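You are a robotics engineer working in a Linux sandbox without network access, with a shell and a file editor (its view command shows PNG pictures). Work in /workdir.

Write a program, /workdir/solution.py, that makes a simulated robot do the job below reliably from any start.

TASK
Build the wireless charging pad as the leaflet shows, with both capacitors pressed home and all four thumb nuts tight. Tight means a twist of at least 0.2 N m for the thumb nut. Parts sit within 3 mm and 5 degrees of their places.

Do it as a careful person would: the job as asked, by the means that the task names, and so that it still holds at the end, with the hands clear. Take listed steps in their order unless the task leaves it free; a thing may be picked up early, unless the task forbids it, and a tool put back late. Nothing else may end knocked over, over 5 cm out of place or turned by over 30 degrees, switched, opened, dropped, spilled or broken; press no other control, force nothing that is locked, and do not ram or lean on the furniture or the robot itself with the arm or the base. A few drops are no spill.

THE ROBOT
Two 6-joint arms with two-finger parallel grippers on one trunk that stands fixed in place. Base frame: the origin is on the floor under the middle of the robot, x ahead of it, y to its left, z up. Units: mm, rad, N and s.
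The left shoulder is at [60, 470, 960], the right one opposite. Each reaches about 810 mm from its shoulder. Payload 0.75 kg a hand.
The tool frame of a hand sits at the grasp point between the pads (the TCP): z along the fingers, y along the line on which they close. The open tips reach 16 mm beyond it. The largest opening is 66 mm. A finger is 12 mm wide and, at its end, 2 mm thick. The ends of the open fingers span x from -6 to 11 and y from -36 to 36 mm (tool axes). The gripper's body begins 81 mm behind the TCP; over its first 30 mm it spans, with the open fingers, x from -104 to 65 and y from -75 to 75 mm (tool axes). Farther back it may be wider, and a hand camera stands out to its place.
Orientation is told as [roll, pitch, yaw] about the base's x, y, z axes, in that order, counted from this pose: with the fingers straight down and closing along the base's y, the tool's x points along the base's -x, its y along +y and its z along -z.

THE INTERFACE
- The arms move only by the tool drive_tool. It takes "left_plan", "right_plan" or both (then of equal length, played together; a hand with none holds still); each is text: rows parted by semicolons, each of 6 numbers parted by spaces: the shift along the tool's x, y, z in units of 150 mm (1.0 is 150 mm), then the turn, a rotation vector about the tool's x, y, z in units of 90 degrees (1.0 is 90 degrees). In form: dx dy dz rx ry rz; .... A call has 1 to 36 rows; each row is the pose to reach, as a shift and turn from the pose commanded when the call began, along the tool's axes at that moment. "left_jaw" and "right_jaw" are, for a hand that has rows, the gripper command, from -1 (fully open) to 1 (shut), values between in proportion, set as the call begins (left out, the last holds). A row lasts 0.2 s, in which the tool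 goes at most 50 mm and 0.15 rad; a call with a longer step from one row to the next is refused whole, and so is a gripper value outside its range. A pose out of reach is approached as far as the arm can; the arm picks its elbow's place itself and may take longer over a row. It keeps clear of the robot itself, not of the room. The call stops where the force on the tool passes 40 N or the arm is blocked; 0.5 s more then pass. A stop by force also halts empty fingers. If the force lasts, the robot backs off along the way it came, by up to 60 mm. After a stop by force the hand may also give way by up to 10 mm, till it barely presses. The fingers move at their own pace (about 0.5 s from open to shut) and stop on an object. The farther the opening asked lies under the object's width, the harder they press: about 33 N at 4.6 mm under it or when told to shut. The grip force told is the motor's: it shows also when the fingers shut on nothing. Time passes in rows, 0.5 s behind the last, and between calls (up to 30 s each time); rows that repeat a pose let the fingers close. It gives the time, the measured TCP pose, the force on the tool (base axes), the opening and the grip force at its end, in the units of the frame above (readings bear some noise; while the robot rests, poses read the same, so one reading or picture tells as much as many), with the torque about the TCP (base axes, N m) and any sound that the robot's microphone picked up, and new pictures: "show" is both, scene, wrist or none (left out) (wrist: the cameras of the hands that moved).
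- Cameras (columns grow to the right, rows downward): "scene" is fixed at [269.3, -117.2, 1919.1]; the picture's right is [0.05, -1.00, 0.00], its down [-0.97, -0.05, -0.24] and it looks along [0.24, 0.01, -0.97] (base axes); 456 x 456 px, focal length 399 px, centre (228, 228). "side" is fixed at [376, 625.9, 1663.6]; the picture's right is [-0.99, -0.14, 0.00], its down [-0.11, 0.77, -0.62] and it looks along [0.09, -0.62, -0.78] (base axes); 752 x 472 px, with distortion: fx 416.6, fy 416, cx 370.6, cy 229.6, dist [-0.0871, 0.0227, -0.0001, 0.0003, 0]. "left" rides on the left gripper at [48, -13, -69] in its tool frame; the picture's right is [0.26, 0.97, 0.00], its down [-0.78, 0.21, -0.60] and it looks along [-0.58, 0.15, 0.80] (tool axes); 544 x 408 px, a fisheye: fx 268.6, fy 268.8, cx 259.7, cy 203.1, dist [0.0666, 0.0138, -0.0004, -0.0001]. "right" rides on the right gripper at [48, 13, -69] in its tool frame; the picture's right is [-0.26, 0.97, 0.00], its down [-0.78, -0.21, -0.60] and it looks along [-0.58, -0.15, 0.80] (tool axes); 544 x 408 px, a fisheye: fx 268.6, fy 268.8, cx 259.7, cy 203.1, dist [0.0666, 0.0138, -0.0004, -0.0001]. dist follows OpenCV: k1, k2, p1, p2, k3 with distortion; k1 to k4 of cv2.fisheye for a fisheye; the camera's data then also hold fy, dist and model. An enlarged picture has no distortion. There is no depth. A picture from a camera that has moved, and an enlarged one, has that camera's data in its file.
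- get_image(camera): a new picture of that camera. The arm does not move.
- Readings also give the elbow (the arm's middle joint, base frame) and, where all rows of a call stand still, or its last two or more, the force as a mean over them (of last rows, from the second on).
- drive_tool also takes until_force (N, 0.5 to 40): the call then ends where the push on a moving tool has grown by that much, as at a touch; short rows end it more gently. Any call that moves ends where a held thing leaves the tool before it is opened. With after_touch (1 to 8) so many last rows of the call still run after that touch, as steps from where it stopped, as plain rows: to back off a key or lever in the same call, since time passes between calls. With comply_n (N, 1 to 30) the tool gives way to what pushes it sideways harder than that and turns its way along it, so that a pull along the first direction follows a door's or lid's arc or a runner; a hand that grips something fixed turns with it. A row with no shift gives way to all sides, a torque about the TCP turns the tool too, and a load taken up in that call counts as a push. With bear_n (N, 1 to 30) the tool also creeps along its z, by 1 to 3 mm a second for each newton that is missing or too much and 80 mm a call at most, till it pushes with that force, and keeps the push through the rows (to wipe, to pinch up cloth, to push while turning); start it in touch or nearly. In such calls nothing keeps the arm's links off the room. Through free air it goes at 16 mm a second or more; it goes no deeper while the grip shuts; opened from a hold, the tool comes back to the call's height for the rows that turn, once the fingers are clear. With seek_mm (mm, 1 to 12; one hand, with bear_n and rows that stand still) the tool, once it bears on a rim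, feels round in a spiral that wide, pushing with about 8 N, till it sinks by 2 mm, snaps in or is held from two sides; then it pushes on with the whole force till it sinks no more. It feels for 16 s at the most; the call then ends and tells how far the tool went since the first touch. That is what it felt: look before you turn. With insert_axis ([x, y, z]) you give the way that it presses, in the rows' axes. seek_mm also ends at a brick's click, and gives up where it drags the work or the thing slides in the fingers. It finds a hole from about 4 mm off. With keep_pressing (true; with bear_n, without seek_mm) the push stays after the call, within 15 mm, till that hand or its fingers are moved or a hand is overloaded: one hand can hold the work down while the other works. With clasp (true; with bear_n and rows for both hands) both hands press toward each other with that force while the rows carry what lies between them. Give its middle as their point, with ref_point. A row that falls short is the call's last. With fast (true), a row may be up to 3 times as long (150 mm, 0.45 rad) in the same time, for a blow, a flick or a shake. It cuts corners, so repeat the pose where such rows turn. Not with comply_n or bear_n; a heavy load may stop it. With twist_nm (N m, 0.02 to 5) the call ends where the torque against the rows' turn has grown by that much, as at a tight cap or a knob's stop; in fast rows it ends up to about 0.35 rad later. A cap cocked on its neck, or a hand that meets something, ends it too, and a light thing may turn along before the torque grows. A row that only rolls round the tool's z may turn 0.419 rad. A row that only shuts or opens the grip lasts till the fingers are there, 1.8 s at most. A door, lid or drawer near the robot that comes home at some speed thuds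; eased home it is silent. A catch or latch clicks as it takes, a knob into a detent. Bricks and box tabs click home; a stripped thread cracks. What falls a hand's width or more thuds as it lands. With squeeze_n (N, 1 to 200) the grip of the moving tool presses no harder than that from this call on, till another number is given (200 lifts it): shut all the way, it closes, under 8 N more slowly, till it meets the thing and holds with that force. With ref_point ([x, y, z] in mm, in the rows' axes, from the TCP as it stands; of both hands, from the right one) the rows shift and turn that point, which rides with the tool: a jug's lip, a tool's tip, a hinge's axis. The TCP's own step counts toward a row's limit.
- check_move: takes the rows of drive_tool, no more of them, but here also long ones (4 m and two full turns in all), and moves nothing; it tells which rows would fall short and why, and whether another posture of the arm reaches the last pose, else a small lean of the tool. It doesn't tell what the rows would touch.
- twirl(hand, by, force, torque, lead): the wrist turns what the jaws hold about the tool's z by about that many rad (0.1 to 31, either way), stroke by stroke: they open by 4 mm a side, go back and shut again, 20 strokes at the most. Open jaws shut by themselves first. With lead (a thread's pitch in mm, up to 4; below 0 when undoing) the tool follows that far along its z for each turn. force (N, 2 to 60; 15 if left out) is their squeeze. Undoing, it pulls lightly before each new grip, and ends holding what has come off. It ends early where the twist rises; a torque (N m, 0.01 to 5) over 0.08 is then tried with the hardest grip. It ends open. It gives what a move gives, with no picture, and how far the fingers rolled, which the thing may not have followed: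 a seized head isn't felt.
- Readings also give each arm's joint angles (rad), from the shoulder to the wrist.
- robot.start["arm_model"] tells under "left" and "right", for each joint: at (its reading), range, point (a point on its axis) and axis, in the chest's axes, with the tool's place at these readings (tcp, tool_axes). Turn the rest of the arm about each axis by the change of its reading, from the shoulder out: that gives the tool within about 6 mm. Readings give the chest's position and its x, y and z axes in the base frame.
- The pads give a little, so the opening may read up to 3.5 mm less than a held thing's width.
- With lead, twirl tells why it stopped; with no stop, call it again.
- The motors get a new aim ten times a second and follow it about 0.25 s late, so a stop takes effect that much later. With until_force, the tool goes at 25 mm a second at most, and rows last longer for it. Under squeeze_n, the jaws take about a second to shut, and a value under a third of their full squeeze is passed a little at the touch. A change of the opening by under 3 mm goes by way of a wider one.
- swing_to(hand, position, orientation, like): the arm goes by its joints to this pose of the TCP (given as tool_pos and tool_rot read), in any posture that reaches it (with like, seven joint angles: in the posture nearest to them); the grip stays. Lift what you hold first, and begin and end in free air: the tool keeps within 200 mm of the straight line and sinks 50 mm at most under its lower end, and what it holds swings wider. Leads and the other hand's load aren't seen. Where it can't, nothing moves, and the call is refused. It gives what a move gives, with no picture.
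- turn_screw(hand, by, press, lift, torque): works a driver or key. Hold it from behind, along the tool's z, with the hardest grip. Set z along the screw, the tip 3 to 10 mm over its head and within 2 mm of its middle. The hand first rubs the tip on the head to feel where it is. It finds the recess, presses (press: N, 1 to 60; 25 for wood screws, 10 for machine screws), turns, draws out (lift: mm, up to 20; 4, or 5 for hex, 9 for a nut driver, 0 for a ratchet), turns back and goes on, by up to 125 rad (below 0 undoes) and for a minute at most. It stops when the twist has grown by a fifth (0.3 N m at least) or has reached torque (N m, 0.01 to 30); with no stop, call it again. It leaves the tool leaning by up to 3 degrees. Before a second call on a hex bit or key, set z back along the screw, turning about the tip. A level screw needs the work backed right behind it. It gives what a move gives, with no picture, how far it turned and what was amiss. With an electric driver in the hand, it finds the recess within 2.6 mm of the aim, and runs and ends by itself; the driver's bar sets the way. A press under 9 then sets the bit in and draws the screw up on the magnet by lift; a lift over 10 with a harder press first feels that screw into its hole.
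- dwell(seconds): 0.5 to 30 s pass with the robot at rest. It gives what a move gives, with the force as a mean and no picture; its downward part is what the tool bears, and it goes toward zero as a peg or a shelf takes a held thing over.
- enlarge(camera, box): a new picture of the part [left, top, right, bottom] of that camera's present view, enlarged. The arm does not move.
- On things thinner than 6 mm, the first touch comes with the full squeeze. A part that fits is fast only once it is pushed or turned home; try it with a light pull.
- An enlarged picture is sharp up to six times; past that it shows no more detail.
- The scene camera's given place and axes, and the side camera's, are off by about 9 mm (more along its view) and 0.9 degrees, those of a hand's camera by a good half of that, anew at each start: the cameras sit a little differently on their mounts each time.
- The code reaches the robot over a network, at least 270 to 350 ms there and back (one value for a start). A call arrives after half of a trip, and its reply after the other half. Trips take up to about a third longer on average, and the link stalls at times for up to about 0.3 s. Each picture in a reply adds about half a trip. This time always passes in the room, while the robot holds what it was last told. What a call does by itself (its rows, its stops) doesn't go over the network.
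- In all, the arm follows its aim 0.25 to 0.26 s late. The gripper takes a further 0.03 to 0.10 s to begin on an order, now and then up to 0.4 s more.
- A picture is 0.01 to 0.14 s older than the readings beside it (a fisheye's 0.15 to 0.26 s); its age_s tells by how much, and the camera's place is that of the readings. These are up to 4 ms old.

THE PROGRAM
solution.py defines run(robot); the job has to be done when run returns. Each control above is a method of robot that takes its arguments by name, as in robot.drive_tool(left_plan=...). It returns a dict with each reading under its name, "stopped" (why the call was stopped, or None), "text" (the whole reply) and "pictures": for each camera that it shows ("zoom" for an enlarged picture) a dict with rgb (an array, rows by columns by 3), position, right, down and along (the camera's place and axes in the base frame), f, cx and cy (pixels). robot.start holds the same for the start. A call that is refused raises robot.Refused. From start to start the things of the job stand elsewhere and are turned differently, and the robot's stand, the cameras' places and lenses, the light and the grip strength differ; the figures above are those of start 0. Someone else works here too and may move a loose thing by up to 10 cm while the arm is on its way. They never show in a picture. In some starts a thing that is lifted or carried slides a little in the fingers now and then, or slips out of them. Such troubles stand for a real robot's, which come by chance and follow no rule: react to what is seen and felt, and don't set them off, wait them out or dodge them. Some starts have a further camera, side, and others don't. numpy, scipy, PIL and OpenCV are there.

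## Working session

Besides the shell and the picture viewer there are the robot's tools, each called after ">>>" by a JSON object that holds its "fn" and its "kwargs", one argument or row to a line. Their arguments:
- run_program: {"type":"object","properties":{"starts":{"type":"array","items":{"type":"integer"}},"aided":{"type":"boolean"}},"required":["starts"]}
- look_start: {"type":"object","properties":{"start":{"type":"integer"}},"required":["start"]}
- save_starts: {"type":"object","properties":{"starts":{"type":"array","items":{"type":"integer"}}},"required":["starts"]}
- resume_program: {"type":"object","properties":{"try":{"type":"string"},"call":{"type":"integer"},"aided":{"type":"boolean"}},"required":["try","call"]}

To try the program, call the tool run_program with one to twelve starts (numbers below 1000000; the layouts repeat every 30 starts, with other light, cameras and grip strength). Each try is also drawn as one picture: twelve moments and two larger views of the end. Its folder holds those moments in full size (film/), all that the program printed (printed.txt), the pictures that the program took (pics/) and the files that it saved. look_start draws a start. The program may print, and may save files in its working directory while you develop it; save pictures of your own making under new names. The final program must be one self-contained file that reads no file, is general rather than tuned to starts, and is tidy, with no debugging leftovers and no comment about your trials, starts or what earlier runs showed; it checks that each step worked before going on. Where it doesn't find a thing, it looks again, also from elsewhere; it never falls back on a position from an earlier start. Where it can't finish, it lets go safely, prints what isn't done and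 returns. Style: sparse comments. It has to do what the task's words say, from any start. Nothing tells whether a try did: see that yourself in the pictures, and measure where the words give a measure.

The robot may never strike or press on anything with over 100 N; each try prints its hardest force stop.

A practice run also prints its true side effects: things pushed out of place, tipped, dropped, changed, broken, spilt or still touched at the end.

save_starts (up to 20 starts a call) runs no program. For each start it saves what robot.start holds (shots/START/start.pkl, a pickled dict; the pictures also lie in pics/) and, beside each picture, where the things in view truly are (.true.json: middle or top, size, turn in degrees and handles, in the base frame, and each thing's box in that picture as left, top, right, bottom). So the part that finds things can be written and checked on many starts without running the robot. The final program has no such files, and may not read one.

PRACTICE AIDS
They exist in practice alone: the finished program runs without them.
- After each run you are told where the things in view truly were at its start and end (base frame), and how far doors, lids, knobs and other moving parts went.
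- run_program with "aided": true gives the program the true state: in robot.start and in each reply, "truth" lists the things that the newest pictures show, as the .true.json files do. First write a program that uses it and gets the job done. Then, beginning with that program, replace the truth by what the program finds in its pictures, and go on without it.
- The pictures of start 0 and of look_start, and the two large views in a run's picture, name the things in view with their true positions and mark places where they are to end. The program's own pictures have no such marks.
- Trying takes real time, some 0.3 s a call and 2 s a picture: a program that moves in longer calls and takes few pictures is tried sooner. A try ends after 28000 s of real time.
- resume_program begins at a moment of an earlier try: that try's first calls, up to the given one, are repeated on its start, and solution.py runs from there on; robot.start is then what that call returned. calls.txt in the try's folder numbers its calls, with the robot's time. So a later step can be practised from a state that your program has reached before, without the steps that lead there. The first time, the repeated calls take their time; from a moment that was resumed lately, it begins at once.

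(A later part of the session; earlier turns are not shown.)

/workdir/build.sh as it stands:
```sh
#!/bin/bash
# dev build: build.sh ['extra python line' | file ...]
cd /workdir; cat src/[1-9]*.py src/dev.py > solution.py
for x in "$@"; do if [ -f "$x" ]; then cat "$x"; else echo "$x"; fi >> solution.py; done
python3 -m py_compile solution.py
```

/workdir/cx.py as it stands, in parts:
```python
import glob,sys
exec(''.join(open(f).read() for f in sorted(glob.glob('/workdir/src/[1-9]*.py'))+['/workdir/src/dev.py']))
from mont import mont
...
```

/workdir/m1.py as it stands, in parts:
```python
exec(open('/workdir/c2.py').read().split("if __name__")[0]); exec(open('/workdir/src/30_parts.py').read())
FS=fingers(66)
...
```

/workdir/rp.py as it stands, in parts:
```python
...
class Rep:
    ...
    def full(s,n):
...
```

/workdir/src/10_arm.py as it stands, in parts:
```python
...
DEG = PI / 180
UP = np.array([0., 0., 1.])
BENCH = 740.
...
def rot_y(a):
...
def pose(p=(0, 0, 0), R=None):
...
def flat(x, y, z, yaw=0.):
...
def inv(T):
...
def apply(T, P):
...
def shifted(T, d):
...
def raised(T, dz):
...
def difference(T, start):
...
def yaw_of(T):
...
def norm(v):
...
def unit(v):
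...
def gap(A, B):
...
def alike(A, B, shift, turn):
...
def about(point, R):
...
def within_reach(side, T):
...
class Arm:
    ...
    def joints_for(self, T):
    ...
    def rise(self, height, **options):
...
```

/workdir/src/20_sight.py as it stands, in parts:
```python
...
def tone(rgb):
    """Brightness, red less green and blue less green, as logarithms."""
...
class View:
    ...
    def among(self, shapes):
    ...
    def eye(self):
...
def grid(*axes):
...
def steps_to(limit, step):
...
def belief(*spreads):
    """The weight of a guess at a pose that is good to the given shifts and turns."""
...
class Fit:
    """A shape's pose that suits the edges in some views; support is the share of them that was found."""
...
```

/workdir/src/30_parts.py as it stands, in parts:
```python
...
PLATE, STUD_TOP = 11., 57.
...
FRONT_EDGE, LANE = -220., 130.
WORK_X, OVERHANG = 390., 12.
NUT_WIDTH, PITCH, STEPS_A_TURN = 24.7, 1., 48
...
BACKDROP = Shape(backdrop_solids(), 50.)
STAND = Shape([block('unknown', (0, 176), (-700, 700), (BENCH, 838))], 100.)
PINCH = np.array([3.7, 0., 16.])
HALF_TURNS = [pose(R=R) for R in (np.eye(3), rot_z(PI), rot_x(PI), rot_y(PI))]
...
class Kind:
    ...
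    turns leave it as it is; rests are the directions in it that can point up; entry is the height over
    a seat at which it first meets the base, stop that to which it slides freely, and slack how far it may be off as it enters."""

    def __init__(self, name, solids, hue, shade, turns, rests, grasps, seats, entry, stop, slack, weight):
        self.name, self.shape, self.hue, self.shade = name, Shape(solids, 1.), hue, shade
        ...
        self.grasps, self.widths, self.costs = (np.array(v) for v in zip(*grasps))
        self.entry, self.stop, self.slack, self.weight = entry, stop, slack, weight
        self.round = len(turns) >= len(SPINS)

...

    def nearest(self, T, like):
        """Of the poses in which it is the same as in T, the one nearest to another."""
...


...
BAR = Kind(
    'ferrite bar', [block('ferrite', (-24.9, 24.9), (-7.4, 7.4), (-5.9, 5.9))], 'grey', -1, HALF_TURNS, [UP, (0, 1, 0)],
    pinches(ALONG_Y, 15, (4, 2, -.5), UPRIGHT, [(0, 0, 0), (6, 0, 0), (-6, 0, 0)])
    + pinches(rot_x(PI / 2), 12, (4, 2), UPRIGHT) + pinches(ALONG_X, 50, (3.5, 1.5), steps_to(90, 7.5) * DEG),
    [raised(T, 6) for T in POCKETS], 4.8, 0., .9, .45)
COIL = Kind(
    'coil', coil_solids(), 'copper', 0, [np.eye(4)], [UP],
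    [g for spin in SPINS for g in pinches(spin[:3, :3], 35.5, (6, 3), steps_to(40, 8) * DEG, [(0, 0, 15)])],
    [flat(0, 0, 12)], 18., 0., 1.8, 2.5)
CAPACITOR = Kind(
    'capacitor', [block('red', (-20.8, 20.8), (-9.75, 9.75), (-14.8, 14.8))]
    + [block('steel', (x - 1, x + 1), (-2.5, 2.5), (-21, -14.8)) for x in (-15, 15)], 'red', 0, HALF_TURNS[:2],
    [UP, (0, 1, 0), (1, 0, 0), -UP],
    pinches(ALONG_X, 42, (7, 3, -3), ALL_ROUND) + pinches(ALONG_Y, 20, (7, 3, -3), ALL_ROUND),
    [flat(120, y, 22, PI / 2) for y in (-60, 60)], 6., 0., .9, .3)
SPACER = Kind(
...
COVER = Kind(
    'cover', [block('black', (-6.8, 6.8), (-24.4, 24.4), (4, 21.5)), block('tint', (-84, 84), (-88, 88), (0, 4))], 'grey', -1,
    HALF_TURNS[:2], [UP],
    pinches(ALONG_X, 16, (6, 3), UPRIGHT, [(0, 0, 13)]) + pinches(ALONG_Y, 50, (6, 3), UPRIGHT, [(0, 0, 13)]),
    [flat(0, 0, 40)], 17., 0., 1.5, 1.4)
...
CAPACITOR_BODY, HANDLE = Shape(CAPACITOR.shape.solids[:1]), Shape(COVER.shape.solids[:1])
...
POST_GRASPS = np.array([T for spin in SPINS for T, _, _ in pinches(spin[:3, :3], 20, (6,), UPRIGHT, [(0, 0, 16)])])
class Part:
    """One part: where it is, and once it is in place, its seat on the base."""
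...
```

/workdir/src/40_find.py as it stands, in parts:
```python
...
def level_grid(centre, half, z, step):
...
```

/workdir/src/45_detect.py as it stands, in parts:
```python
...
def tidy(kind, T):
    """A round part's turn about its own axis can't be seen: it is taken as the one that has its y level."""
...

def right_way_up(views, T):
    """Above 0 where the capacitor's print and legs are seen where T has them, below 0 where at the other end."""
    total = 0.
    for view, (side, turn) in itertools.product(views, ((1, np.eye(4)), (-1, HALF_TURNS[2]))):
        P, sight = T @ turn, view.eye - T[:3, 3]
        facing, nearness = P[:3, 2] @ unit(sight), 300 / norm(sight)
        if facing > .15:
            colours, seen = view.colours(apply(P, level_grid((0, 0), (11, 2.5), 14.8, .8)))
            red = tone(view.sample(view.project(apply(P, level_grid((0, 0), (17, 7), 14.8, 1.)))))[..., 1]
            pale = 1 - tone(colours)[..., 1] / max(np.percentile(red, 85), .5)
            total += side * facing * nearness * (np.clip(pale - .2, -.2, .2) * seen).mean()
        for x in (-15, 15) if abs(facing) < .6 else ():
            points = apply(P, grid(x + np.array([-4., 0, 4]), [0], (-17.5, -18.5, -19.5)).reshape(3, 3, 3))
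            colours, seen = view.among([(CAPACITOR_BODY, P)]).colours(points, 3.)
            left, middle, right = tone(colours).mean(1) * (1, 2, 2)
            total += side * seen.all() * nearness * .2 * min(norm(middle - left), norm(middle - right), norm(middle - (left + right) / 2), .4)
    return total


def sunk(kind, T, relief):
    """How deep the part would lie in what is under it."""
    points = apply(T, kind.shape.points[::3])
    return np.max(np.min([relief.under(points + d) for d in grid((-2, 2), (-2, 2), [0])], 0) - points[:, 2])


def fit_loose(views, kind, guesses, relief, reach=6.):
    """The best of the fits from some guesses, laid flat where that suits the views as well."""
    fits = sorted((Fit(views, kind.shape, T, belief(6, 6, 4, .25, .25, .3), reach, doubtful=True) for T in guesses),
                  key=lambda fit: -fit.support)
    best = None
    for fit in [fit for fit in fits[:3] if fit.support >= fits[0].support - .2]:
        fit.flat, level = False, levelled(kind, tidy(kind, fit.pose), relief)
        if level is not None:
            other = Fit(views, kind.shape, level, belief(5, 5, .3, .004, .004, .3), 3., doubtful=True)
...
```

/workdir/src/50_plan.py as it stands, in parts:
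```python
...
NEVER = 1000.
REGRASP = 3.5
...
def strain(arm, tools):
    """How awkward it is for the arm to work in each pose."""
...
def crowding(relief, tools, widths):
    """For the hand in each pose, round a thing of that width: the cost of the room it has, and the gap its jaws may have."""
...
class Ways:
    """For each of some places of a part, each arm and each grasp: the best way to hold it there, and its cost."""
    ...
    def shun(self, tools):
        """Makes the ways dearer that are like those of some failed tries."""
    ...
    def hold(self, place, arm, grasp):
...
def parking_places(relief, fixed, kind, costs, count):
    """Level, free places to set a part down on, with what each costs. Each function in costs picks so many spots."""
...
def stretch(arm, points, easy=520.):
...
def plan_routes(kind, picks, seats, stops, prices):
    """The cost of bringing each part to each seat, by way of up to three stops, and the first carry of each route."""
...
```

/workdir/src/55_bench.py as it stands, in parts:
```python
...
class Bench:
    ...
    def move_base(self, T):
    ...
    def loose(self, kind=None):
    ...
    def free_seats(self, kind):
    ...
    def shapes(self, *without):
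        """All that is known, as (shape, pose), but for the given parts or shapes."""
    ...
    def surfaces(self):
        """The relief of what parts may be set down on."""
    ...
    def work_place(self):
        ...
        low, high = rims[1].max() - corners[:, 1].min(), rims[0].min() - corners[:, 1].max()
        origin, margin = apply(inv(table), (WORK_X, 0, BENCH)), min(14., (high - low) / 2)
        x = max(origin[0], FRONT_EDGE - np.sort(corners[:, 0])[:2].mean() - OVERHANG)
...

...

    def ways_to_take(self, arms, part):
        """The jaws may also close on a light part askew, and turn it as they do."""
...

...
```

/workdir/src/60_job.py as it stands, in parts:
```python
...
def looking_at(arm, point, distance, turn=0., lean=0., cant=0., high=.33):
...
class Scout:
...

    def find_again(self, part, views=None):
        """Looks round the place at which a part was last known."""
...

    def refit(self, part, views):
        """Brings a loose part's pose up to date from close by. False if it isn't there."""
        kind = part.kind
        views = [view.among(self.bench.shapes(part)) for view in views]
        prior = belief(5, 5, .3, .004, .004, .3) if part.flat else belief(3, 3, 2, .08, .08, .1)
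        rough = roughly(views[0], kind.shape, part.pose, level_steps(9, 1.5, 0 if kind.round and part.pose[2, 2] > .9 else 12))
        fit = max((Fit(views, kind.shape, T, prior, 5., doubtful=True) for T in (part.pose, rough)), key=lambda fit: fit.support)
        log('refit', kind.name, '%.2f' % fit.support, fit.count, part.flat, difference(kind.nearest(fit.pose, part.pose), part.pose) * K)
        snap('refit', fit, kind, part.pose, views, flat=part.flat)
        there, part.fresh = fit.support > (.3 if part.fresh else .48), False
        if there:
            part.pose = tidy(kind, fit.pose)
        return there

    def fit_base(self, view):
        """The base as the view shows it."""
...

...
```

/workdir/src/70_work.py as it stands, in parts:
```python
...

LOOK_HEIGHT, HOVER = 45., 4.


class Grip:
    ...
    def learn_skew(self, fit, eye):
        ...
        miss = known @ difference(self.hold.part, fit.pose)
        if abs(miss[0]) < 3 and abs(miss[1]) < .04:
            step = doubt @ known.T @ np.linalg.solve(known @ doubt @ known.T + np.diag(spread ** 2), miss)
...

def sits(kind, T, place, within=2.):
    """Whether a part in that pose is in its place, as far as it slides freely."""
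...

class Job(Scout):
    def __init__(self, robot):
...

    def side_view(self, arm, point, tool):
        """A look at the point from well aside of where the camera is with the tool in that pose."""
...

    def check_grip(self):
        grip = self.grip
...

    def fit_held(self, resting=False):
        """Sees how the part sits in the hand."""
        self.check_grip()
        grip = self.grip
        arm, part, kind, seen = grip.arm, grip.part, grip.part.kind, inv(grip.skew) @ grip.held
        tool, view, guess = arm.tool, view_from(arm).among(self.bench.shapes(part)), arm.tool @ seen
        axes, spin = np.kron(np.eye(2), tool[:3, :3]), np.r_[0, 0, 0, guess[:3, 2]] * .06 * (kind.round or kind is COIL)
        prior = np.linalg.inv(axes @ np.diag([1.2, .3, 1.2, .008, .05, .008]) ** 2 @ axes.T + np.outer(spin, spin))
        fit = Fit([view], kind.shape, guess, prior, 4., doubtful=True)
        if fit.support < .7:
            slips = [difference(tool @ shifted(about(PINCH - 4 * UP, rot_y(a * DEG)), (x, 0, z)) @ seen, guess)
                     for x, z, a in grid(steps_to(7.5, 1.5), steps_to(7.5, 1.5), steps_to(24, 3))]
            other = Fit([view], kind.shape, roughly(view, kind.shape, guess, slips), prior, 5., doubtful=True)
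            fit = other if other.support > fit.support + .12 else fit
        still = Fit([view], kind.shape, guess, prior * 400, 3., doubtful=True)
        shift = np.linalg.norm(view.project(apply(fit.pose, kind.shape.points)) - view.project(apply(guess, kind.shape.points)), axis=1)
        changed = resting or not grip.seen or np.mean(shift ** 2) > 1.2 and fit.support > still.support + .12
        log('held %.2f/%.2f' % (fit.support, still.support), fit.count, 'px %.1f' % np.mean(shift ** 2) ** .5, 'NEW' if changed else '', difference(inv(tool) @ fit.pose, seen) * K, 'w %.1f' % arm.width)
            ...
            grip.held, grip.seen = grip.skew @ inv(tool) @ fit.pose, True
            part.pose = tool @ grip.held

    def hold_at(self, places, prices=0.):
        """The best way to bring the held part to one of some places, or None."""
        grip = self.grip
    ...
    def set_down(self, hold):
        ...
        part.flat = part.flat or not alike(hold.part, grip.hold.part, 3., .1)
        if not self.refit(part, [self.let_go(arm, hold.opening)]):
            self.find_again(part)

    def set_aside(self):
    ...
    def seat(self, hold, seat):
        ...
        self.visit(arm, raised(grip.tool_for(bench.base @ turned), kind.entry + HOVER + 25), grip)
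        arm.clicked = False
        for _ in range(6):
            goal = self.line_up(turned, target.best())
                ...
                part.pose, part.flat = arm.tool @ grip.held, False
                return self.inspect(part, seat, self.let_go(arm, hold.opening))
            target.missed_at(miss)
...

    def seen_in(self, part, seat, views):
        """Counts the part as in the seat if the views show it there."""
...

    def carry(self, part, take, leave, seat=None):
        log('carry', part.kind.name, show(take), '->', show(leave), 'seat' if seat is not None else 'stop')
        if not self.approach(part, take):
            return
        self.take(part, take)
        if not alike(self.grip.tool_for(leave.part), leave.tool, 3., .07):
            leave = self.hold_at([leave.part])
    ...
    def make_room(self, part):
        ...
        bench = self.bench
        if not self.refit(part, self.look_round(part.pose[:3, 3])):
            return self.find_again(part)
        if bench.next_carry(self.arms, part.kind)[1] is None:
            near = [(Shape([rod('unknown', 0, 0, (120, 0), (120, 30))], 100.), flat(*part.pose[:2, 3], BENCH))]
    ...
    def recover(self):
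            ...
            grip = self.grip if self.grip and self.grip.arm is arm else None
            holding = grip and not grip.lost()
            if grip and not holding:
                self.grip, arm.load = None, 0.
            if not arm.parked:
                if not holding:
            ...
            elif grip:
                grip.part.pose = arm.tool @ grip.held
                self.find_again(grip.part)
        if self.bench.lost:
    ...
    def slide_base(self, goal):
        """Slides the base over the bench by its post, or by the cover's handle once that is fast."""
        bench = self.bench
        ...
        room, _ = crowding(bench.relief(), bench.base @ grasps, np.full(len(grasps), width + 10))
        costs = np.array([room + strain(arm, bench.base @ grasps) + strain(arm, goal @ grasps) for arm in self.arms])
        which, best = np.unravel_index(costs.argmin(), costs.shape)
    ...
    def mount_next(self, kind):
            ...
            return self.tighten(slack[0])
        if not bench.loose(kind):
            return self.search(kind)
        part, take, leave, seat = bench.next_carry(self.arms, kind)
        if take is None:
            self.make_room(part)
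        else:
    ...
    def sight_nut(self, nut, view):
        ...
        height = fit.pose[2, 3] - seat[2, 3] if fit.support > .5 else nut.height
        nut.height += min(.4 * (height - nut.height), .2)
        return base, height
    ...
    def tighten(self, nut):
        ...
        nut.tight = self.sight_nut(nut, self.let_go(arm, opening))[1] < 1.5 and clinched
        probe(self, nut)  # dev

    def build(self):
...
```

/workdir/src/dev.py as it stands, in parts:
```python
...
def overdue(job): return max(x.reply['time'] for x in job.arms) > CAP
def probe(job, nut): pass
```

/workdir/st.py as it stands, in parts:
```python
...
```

```bash
cd /workdir && cp -r src old/src_023 && cat > e1.py <<'E'
from ed import *
P,D,B,J,W='src/30_parts.py','src/45_detect.py','src/55_bench.py','src/60_job.py','src/70_work.py'
import os
def rd(f): return open(f).read()
def rep(f,a,b):
    s=rd(f); assert s.count(a)==1,(f,a,s.count(a)); open(f,'w').write(s.replace(a,b))
def span_(f,a,b,new):
    s=rd(f); i=s.index(a); j=s.index(b,i); open(f,'w').write(s[:i]+new+s[j:])
# leg end
span_(D,'def right_way_up','def sunk','''def right_way_up(views, T):
    """Above 0 where the capacitor's print and legs are seen where T has them, below 0 where at the other end."""
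    total = 0.
    for view, (side, turn) in itertools.product(views, ((1, np.eye(4)), (-1, HALF_TURNS[2]))):
        P = T @ turn
        sight = view.eye - apply(P, 14.8 * UP)
        facing, weight = P[:3, 2] @ unit(sight), side * min(250 / norm(sight), 1.5)
        if facing > .2:
            colours, seen = view.colours(apply(P, level_grid((0, 0), (11, 6), 14.8, .75)))
            green = np.log(colours[..., 1] + 12.)
            pale = np.clip(green[6:11].mean(0) - green[[0, -1]].mean(0), -.3, 1.5)[seen.all(0)]
            total += weight * facing * np.clip((pale / facing - .25).sum() / seen.shape[1], -.25, .25)
        for x in (-15, 15) if abs(facing) < .6 else ():
            points = apply(P, grid(x + np.array([-4., 0, 4]), [0], (-17.5, -18.5, -19.5)).reshape(3, 3, 3))
            colours, seen = view.among([(CAPACITOR_BODY, P)]).colours(points, 3.)
            left, middle, right = tone(colours).mean(1) * (1, 2, 2)
            contrast = min(norm(middle - left), norm(middle - right), norm(middle - (left + right) / 2), .4)
            total += weight * seen.all() * .2 * (contrast - .07)
    return total


def credible(kind, fit, views, least):
    return fit.support > least and (kind is not CAPACITOR or right_way_up(views, fit.pose) > -.03)


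def sits(kind, T, place, within=2.):
    """Whether a part in that pose is in its place, as far as it slides freely."""
    miss = difference(T, kind.nearest(place, T))
    within, askew = (3.5, .12) if kind is CAPACITOR else (within, .1 if kind.round else .055)
    return norm(miss[:2]) < within and miss[2] < kind.stop + 1.8 and norm(miss[3:]) < askew


''')
span_(W,'def sits(','class Job','')
# kinds
rep(P,"""a seat at which it first meets the base, stop that to which it slides freely, and slack how far it may be off as it enters.\"\"\"

    def __init__(self, name, solids, hue, shade, turns, rests, grasps, seats, entry, stop, slack, weight):""",
"""a seat at which it first meets the base, stop that to which it slides freely, and slack how far it may be off as it enters;
    sure is the share of its edges that shows it to be there.\"\"\"

    def __init__(self, name, solids, hue, shade, turns, rests, grasps, seats, entry, stop, slack, weight, sure=.48):""")
rep(P,"self.entry, self.stop, self.slack, self.weight = entry, stop, slack, weight","self.entry, self.stop, self.slack, self.weight, self.sure = entry, stop, slack, weight, sure")
rep(P,"4.8, 0., .9, .45)","4.8, 0., .9, .45, .62)")
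rep(P,"6., 0., .9, .3)","6., 0., .9, .3, .64)")
rep(P,"WORK_X, OVERHANG = 390., 12.","WORK_X, FAR_X, OVERHANGS = 390., 425., (42., 12.)")
# bench
span_(B,'''        origin, margin = apply(inv(table)''','''    def ways_to_take''','''        (near, y, _), margin = apply(inv(table), (WORK_X, 0, BENCH)), min(14., (high - low) / 2)
        flush = FRONT_EDGE - np.sort(corners[:, 0])[:2].mean()
        x = max(near, np.clip(near + FAR_X - WORK_X, *(flush - np.array(OVERHANGS))))
        return table @ flat(x, min(max(y, low + margin), high - margin), PLATE, yaw)

    def on_base(self):
        """The loose parts that lie on the base, that nearest to a free seat first."""
        parts = [part for part in self.loose() if (np.abs(apply(inv(self.base), part.pose[:3, 3])[:2] - (24, 0)) < (118, 94)).all()]
        return sorted(parts, key=lambda part: gap(part.pose, self.base @ self.nearest_seat(part)))

    def nearest_seat(self, part):
        return min(self.free_seats(part.kind), key=lambda seat: gap(self.base @ seat, part.pose))

    def next_carry(self, arms, kind):
        """The next part to take, how to hold it where it is and where it goes, and the seat if it goes to one."""
        parts, seats, first = self.loose(kind), self.free_seats(kind), self.on_base()[:1]
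        picks, relief = [self.ways_to_take(arms, part) for part in parts], self.relief(*first)
        goals = Ways(arms, relief, kind, [self.base @ seat for seat in seats]).shun(self.misses)
        if kind is CAPACITOR:
            # Held by its ends it can tip between the pads, and latch askew; the camera shows that only from above.
            goals.cost += (kind.widths > 30) * np.where(kind.grasps[:, 2, 2] < -.9, 2., 10.)
        costs, carry = plan_routes(kind, picks, goals, None, None)
        if costs[linear_sum_assignment(costs)].max() > 2 * REGRASP:
            spots = [lambda p: sum(stretch(arm, p) for arm in arms)]
            if kind in (BAR, CAPACITOR):
                spots += [lambda p, arm=arm: stretch(arm, p, 380.) + np.abs(p[:, 1] - self.base[1, 3]) / 300 for arm in arms]
            places, prices = parking_places(relief, self.surfaces(), kind, spots, 4)
            costs, carry = plan_routes(kind, picks, goals, Ways(arms, relief, kind, places), prices)
        part, seat = min(zip(*linear_sum_assignment(costs)), key=lambda pair: (parts[pair[0]] not in first, costs[pair]))
        log('routes', kind.name, costs[linear_sum_assignment(costs)])
        if costs[part, seat] >= NEVER:
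            return parts[part], None, None, None
        take, leave, seated = carry(part, seat)
        return parts[part], take, leave, seats[seat] if seated else None

''')
# scout
span_(J,'    def find_again(','    def refit(','''    def find_again(self, part, views=()):
        """Looks round the place at which a part was last known, and in the seat there."""
        point = np.r_[part.pose[:2, 3], BENCH + PLATE]
        views = [*views, *self.look_round(point)] if len(views) < 3 else views
        if not self.seen_in_seat(part, views, part.kind.sure):
            self.bench.parts.remove(part)
            for found in self.detect(views, part.kind, point, 140):
                found.fresh = not self.seen_in_seat(found, views, .4)

    def seen_in_seat(self, part, views, least):
        """Counts the part as in the nearest free seat if the views show it there."""
        bench, kind, seat = self.bench, part.kind, self.bench.nearest_seat(part)
        if gap(part.pose, bench.base @ seat) > 20:
            return False
        bases, views = [self.fit_base(view) for view in views], [view.among(bench.shapes(part)) for view in views]
        for view, base in zip(views, bases):
            view.camera = bench.base @ inv(base) @ view.camera
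        place = bench.base @ seat
        guess = raised(kind.nearest(place, part.pose), kind.stop)
        fits = [Fit(views, kind.shape, guess, belief(2, 2, 3, .06, .06, .06), reach, doubtful=True) for reach in (3., 6.)]
        fit = max(fits, key=lambda fit: fit.support + .04 * sits(kind, fit.pose, place))
        log('inspect', kind.name, '%.2f' % fit.support, fit.count, difference(fit.pose, kind.nearest(place, fit.pose)) * K)
        snap('inspect', fit, kind, guess, views)
        if not (credible(kind, fit, views, least) and sits(kind, fit.pose, place)):
            return False
        found = inv(bench.base) @ fit.pose
        part.seat = flat(*found[:2, 3], seat[2, 3], yaw_of(found)) if kind in (COIL, COVER) else seat
        part.pose, part.height, bench.just_found = bench.base @ part.seat, found[2, 3] - seat[2, 3], False
        return True

''')
span_(J,'    def refit(','    def fit_base(','''    def refit(self, part, views):
        """Brings a loose part's pose up to date from close by. If it isn't there, looks for it and says so."""
        kind, seeing = part.kind, [view.among(self.bench.shapes(part)) for view in views]
        prior = belief(5, 5, .3, .004, .004, .3) if part.flat else belief(3, 3, 2, .08, .08, .1)
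        rough = roughly(seeing[0], kind.shape, part.pose, level_steps(9, 1.5, 0 if kind.round and part.pose[2, 2] > .9 else 12))
        fit = max((Fit(seeing, kind.shape, T, prior, 5., doubtful=True) for T in (part.pose, rough)), key=lambda fit: fit.support)
        log('refit', kind.name, '%.2f' % fit.support, fit.count, part.flat, difference(kind.nearest(fit.pose, part.pose), part.pose) * K, right_way_up(seeing, fit.pose) if kind is CAPACITOR else '')
        snap('refit', fit, kind, part.pose, seeing, flat=part.flat)
        if not credible(kind, fit, seeing, .3 if part.fresh else kind.sure):
            self.find_again(part, views)
            return False
        part.pose, part.fresh = tidy(kind, fit.pose), False
        return True

''')
# job
span_(W,'    def side_view(','    def check_grip(','''    def side_view(self, arm, part, tool):
        """A look at the part from well aside of where the camera is with the tool in that pose; at a lying capacitor, from one end."""
        point = part.pose[:3, 3]
        poses = np.array([looking_at(arm, point, 175, turn, high=0.) for turn in steps_to(2.1, .3)])
        sights = unit((np.array([tool, *poses]) @ arm.mount)[:, :3, 3] - point)
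        roll = np.abs(arm.joints_for(poses)[:, 5] - arm.joints_for(tool)[5])
        end_on = np.minimum(np.abs(sights[1:] @ part.pose[:3, 2]), .5) * (part.kind is CAPACITOR)
        return self.look_from(arm, poses[(strain(arm, poses) + 12 * np.maximum(sights[1:] @ sights[0], .78) + .3 * roll - 16 * end_on).argmin()])

    def approach(self, part, hold):
        """Looks at a part from over its grasp. False if the grasp has to be planned anew."""
        arm, before, over = hold.arm, part.pose, within_reach(hold.arm.side, raised(hold.tool, LOOK_HEIGHT))
        plain = part.flat and (part.kind is not CAPACITOR or abs(before[2, 2]) > .9)
        views = [] if plain else [self.side_view(arm, part, over)]
        if not self.refit(part, [self.visit(arm, over, jaw=66.)] + views):
            return False
        after = part.kind.nearest(part.pose, before)
        hold.part, hold.tool = (after @ inv(before) @ T for T in (hold.part, hold.tool))
        return alike(after, before, 3., .1)

    def take(self, part, hold):
        """False if the part turned over as the jaws closed."""
        arm = hold.arm
        part.misses.append(hold.tool)
        self.reach_for(arm, hold.tool, hold.opening)
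        held = inv(arm.tool) @ hold.part
        held[1, 3] = (inv(hold.tool) @ hold.part)[1, 3]
        self.close_on(arm, hold.width, look=True)
        self.grip, arm.clicked = Grip(part, hold, held), False
        if self.fit_held(resting=True) < part.kind.sure - .06 * len(part.misses):
            self.find_again(part, [self.let_go(arm, hold.opening)])
            return False
        part.misses.pop()
        arm.load = part.kind.weight
        arm.rise(LOOK_HEIGHT)
        self.check_grip()
        return True

''')
span_(W,'    def fit_held(','        still = Fit(','''    def fit_held(self, resting=False):
        """Sees how the part sits in the hand, and tells how well that suits the picture."""
        self.check_grip()
        grip = self.grip
        arm, part, kind, seen = grip.arm, grip.part, grip.part.kind, inv(grip.skew) @ grip.held
        tool, view, guess = arm.tool, view_from(arm).among(self.bench.shapes(part, BACKDROP, STAND)), arm.tool @ seen
        axes, spin = np.kron(np.eye(2), tool[:3, :3]), np.r_[0, 0, 0, guess[:3, 2]] * .06 * (kind.round or kind is COIL)
        prior = np.linalg.inv(axes @ np.diag([1.2, .3, 1.2, .008, .05, .008]) ** 2 @ axes.T + np.outer(spin, spin))
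        fit = Fit([view], kind.shape, guess, prior, 4., doubtful=True)
        to_beat = fit.support + .12
        for angles in SLIP_ANGLES if fit.support < .72 else ():
            slips = [difference(tool @ shifted(about(PINCH - 4 * UP, rot_y(a * DEG)), (x, 0, z)) @ seen, guess)
                     for x, z, a in grid(steps_to(7.5, 1.5), steps_to(7.5, 1.5), angles)]
            other = Fit([view], kind.shape, roughly(view, kind.shape, guess, slips), prior, 5., doubtful=True)
            if other.support > to_beat:
                fit, to_beat = other, other.support + .03
''')
rep(W,"""            part.pose = tool @ grip.held

    def hold_at""","""            part.pose = tool @ grip.held
        return fit.support

    def hold_at""")
rep(W,"LOOK_HEIGHT, HOVER = 45., 4.\n","LOOK_HEIGHT, HOVER = 45., 4.\nSLIP_ANGLES = [[0], [-6, -3], [3, 6], range(-24, -8, 3), range(9, 25, 3)]\n")
rep(W,"abs(miss[1]) < .04:","abs(miss[1]) < .055:")
rep(W,"""        if not self.refit(part, [self.let_go(arm, hold.opening)]):
            self.find_again(part)
""","""        self.refit(part, [self.let_go(arm, hold.opening)])
""")
rep(W,"        arm.clicked = False\n        for _ in range(6):","        for _ in range(6):")
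rep(W,"return self.inspect(part, seat, self.let_go(arm, hold.opening))","return self.inspect(part, self.let_go(arm, hold.opening))")
span_(W,'    def seen_in(','    def carry(','''    def inspect(self, part, view):
        views = [view, self.side_view(view.arm, part, view.arm.tool)]
        if not self.seen_in_seat(part, views, part.kind.sure):
            self.find_again(part, views)

''')
rep(W,"""        if not self.approach(part, take):
            return
        self.take(part, take)
""","""        if not (self.approach(part, take) and self.take(part, take)):
            return
""")
rep(W,"""        if not self.refit(part, self.look_round(part.pose[:3, 3])):
            return self.find_again(part)
        if bench.next_carry(self.arms, part.kind)[1] is None:""","""        if self.refit(part, self.look_round(part.pose[:3, 3])) and bench.next_carry(self.arms, part.kind)[1] is None:""")
rep(W,"holding = grip and not grip.lost()","holding = grip and not grip.lost() and not arm.clicked")
rep(W,"""                grip.part.pose = arm.tool @ grip.held
                self.find_again(grip.part)""","""                self.find_again(grip.part)""")
rep(W,"""                self.grip, arm.load = None, 0.
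            if not arm.parked""","""                self.grip, arm.load, grip.part.pose = None, 0., arm.tool @ grip.held
            if not arm.parked""")
span_(W,'        """Slides the base over the bench by its post','        costs = np.array([room','''        """Slides the base over the bench by its post."""
        bench, grasps, width = self.bench, POST_GRASPS, 20.
        room, _ = crowding(bench.relief(), bench.base @ grasps, np.full(len(grasps), width + 10))
''')
rep(W,"""        if not bench.loose(kind):
            return self.search(kind)
""","""        if not bench.loose(kind):
            return self.search(kind)
        if any(part.kind is not kind for part in bench.on_base()):
            return self.clear_lane(bench.base)
""")
rep(W,"""        nut.height += min(.4 * (height - nut.height), .2)""","""        nut.height += min(.2 * (height - nut.height), .1) * (fit.support > .6)""")
rep(W,"        probe(self, nut)  # dev\n","")
E
python3 e1.py && ./build.sh && python3 lint.py | tail -3; grep -n "make_room\|def clear_lane" -A0 src/70_work.py; sed -n '/def make_room/,/def recover/p;/def clear_lane/,/def slide_base/p' src/70_work.py
```

```text
unused local probe nut
never used: ['LAST', '_', 'load_log', 'persistent_id', 'persistent_load', 'pic_of', 'probe', 'run', 't0', 'tag']
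unknown attrs: ['__dict__']
261:    def make_room(self, part):
--
310:    def clear_lane(self, goal):
--
317:        self.make_room(part)
--
353:            self.make_room(part)
    def make_room(self, part):
        """Moves the nearest neighbour of a part that can't be taken."""
        bench = self.bench
        if self.refit(part, self.look_round(part.pose[:3, 3])) and bench.next_carry(self.arms, part.kind)[1] is None:
            near = [(Shape([rod('unknown', 0, 0, (120, 0), (120, 30))], 100.), flat(*part.pose[:2, 3], BENCH))]
            for other in sorted(bench.loose(), key=lambda other: gap(other.pose, part.pose))[1:4]:
                take, leave = bench.carry_aside(self.arms, other, near)
                if take and gap(other.pose, part.pose) < 90 + other.kind.shape.radius:
                    return self.carry(other, take, leave)
            raise Trouble('a %s is out of reach' % part.kind.name)

    def recover(self):
    def clear_lane(self, goal):
        bench = self.bench
        lane = bench.lane_to(goal)
        for part in bench.in_the_way(lane, 6):
            take, leave = bench.carry_aside(self.arms, part, lane)
            if take:
                return self.carry(part, take, leave)
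        self.make_room(part)

    def slide_base(self, goal):
```

```bash
cd /workdir && export OMP_NUM_THREADS=1 && python3 - <<'E'
s=open('src/60_job.py').read()
s=s.replace("found.fresh = not self.seen_in_seat(found, views, .4)","found.misses, found.fresh = part.misses, not self.seen_in_seat(found, views, .4)")
open('src/60_job.py','w').write(s)
s=open('src/dev.py').read().replace("def probe(job, nut): pass\n","")
open('src/dev.py','w').write(s)
E
cat > c11.py <<'E'
__name__='x'
exec(open('c2.py').read())
wrong={50,51,52,53,65,66,67,79,80,81}
print(' '.join('%d:%.0f'%(i,100*right_way_up([s['view']],s['pose']@(HALF_TURNS[2] if i in wrong else np.eye(4)))) for i,s in enumerate(S)))
E
python3 c11.py
cat > c12.py <<'E'
exec(open('st.py').read())
for run,n in (('023_start26',81),('023_start13',80),('023_start5',100),('023_start19',133),('023_start22',60),('023_start6',95),('023_start9',100),('023_start15',89),('023_start15',70)):
    job=state(run,n); b=job.bench; b.move_base(b.work_place())
    c=Part(COIL,b.base@COIL.seats[0]); c.seat=COIL.seats[0]; b.parts=[p for p in b.parts if p.kind not in (COIL,BAR)]+[c]
    print(run,where(b.base)); t=time.time()
    for k in range(7):
        if not b.loose(CAPACITOR): break
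        part,take,leave,seat=b.next_carry(job.arms,CAPACITOR)
        if take is None: print('  none',where(part.pose)); break
        print('  ',show(take),'->',show(leave),'seat' if seat is not None else 'stop')
        part.pose=leave.part; part.seat=seat; part.flat=True
    print('  %.0fs'%(time.time()-t))
E
python3 c12.py
```

```text
0:32 1:33 2:23 3:24 4:3 5:2 6:0 7:16 8:17 9:17 10:1 11:10 12:33 13:30 14:34 15:36 16:37 17:27 18:22 19:31 20:22 21:29 22:18 23:26 24:28 25:28 26:28 27:37 28:36 29:30 30:32 31:37 32:37 33:22 34:14 35:35 36:28 37:37 38:8 39:21 40:9 41:12 42:12 43:3 44:35 45:19 46:13 47:0 48:2 49:31 50:24 51:5 52:36 53:30 54:24 55:23 56:23 57:20 58:20 59:4 60:2 61:25 62:36 63:10 64:37 65:11 66:0 67:2 68:35 69:30 70:-36 71:-36 72:-29 73:12 74:11 75:3 76:11 77:3 78:1 79:23 80:23 81:23 82:10 83:10 84:3 85:33 86:34 87:19 88:22 89:34 90:30 91:34 92:31 93:21 94:21 95:3 96:3
023_start26 (433,66,751 t0)
   l(693,529,761 t0) w20 l45 q1.02 g9 -> l(555,10,773 t0) w20 l45 q0.56 g9 seat
   l(668,438,759 t96) w42 l51 q1.29 g5 -> l(479,389,766 t0) w42 l45 q0.92 g9 stop
   l(479,389,766 t0) w20 l15 q1.36 g9 -> l(550,130,773 t0) w20 l15 q0.76 g9 seat
  2s
023_start13 (428,21,751 t0)
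   l(573,430,766 t4) w20 l42 q1.45 g9 -> l(552,-28,773 t0) w20 l45 q0.47 g9 seat
   l(729,382,759 t76) w42 l37 q0.83 g9 -> l(480,296,755 t90) w42 l23 q1.55 g9 stop
   l(480,296,755 t90) w42 l45 q1.01 g9 -> l(480,392,766 t0) w42 l45 q0.94 g9 stop
   l(480,392,766 t0) w20 l23 q1.24 g9 -> l(542,92,773 t0) w20 l23 q0.79 g9 seat
  3s
023_start5 (409,-0,751 t0)
   l(449,426,750 t90) w42 l45 q1.92 g9 -> l(431,299,766 t0) w42 l45 q0.95 g9 stop
   l(431,299,766 t0) w20 l23 q1.42 g9 -> l(525,67,773 t0) w20 l22 q0.79 g9 seat
   r(468,-457,750 t90) w42 l0 q1.66 g9 -> r(425,-277,755 t90) w42 l0 q1.66 g9 stop
   r(425,-277,755 t90) w42 l45 q1.05 g9 -> r(371,-451,761 t0) w42 l45 q1.48 g9 stop
   r(371,-451,761 t0) w20 l30 q1.78 g9 -> r(533,-52,773 t0) w20 l30 q0.69 g9 seat
  4s
023_start19 (390,17,751 t0)
   l(368,470,750 t90) w42 l45 q1.95 g9 -> l(376,267,766 t0) w42 l45 q1.14 g9 stop
   l(376,267,766 t0) w20 l38 q1.41 g9 -> l(512,-39,773 t0) w20 l37 q0.57 g9 seat
  1s
023_start22 (409,16,751 t0)
   l(727,382,750 t90) w42 l38 q0.77 g9 -> l(425,229,755 t90) w42 l38 q1.48 g9 stop
   l(480,410,755 t90) w42 l0 q1.58 g9 -> l(425,295,755 t90) w42 l0 q1.68 g9 stop
   l(425,295,755 t90) w42 l45 q1.43 g9 -> l(425,385,766 t0) w42 l45 q1.14 g9 stop
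   l(425,385,766 t0) w20 l23 q1.59 g9 -> l(528,78,773 t0) w20 l23 q0.79 g9 seat
   l(425,229,755 t90) w42 l45 q1.35 g9 -> l(425,355,766 t0) w42 l45 q1.06 g9 stop
   l(425,355,766 t0) w20 l0 q1.77 g9 -> l(365,139,761 t0) w20 l0 q1.46 g9 stop
   r(365,139,761 t0) w20 l38 q0.79 g9 -> r(531,-42,773 t0) w20 l37 q0.78 g9 seat
  8s
023_start6 (425,12,751 t0)
   l(496,411,766 t0) w20 l0 q1.49 g9 -> l(401,134,761 t0) w20 l0 q1.31 g9 stop
   r(401,134,761 t0) w20 l38 q0.68 g9 -> r(540,-56,773 t0) w20 l37 q0.86 g9 seat
   l(384,452,749 t90) w42 l0 q1.99 g9 -> l(473,326,755 t90) w42 l0 q1.52 g9 stop
   l(473,326,755 t90) w42 l45 q1.33 g9 -> l(473,392,766 t0) w42 l45 q0.98 g9 stop
   l(473,392,766 t0) w20 l38 q1.03 g9 -> l(549,63,773 t0) w20 l38 q0.67 g9 seat
  5s
023_start9 (390,-40,751 t0)
   l(670,188,750 t90) w42 l38 q0.74 g5 -> l(373,171,755 t90) w42 l38 q1.46 g9 stop
   l(373,171,755 t90) w42 l45 q1.40 g9 -> l(373,285,766 t0) w42 l45 q1.18 g9 stop
   l(373,285,766 t0) w20 l30 q1.57 g9 -> l(512,16,773 t0) w20 l30 q0.66 g9 seat
  2s
023_start15 (397,80,751 t0)
   l(607,523,750 t90) w42 l8 q0.95 g9 -> l(414,297,755 t90) w42 l8 q1.80 g9 stop
   l(414,297,755 t90) w42 l45 q1.05 g9 -> l(390,363,766 t0) w42 l45 q1.26 g9 stop
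   l(390,363,766 t0) w20 l0 q1.91 g9 -> l(287,157,773 t0) w20 l0 q1.74 g9 seat
  2s
023_start15 (397,80,751 t0)
   l(420,539,761 t0) w20 l0 q1.84 g9 -> l(269,38,773 t0) w20 l0 q1.29 g9 seat
   l(607,523,750 t90) w42 l8 q0.95 g9 -> l(414,297,755 t90) w42 l8 q1.80 g9 stop
   l(414,297,755 t90) w42 l45 q1.05 g9 -> l(390,363,766 t0) w42 l45 q1.26 g9 stop
   l(390,363,766 t0) w20 l0 q1.91 g9 -> l(287,157,773 t0) w20 l0 q1.74 g9 seat
  3s
```

```bash
cd /workdir && ./build.sh 'CAP = 4000' && python3 lint.py | tail -2; df -h /workdir | tail -1; du -sh runs
```

```text
never used: ['LAST', '_', 'load_log', 'persistent_id', 'persistent_load', 'pic_of', 'run', 't0', 'tag']
unknown attrs: ['__dict__']
/dev/vda        252G  6.1G   76G   8% /
4.5G	runs
```

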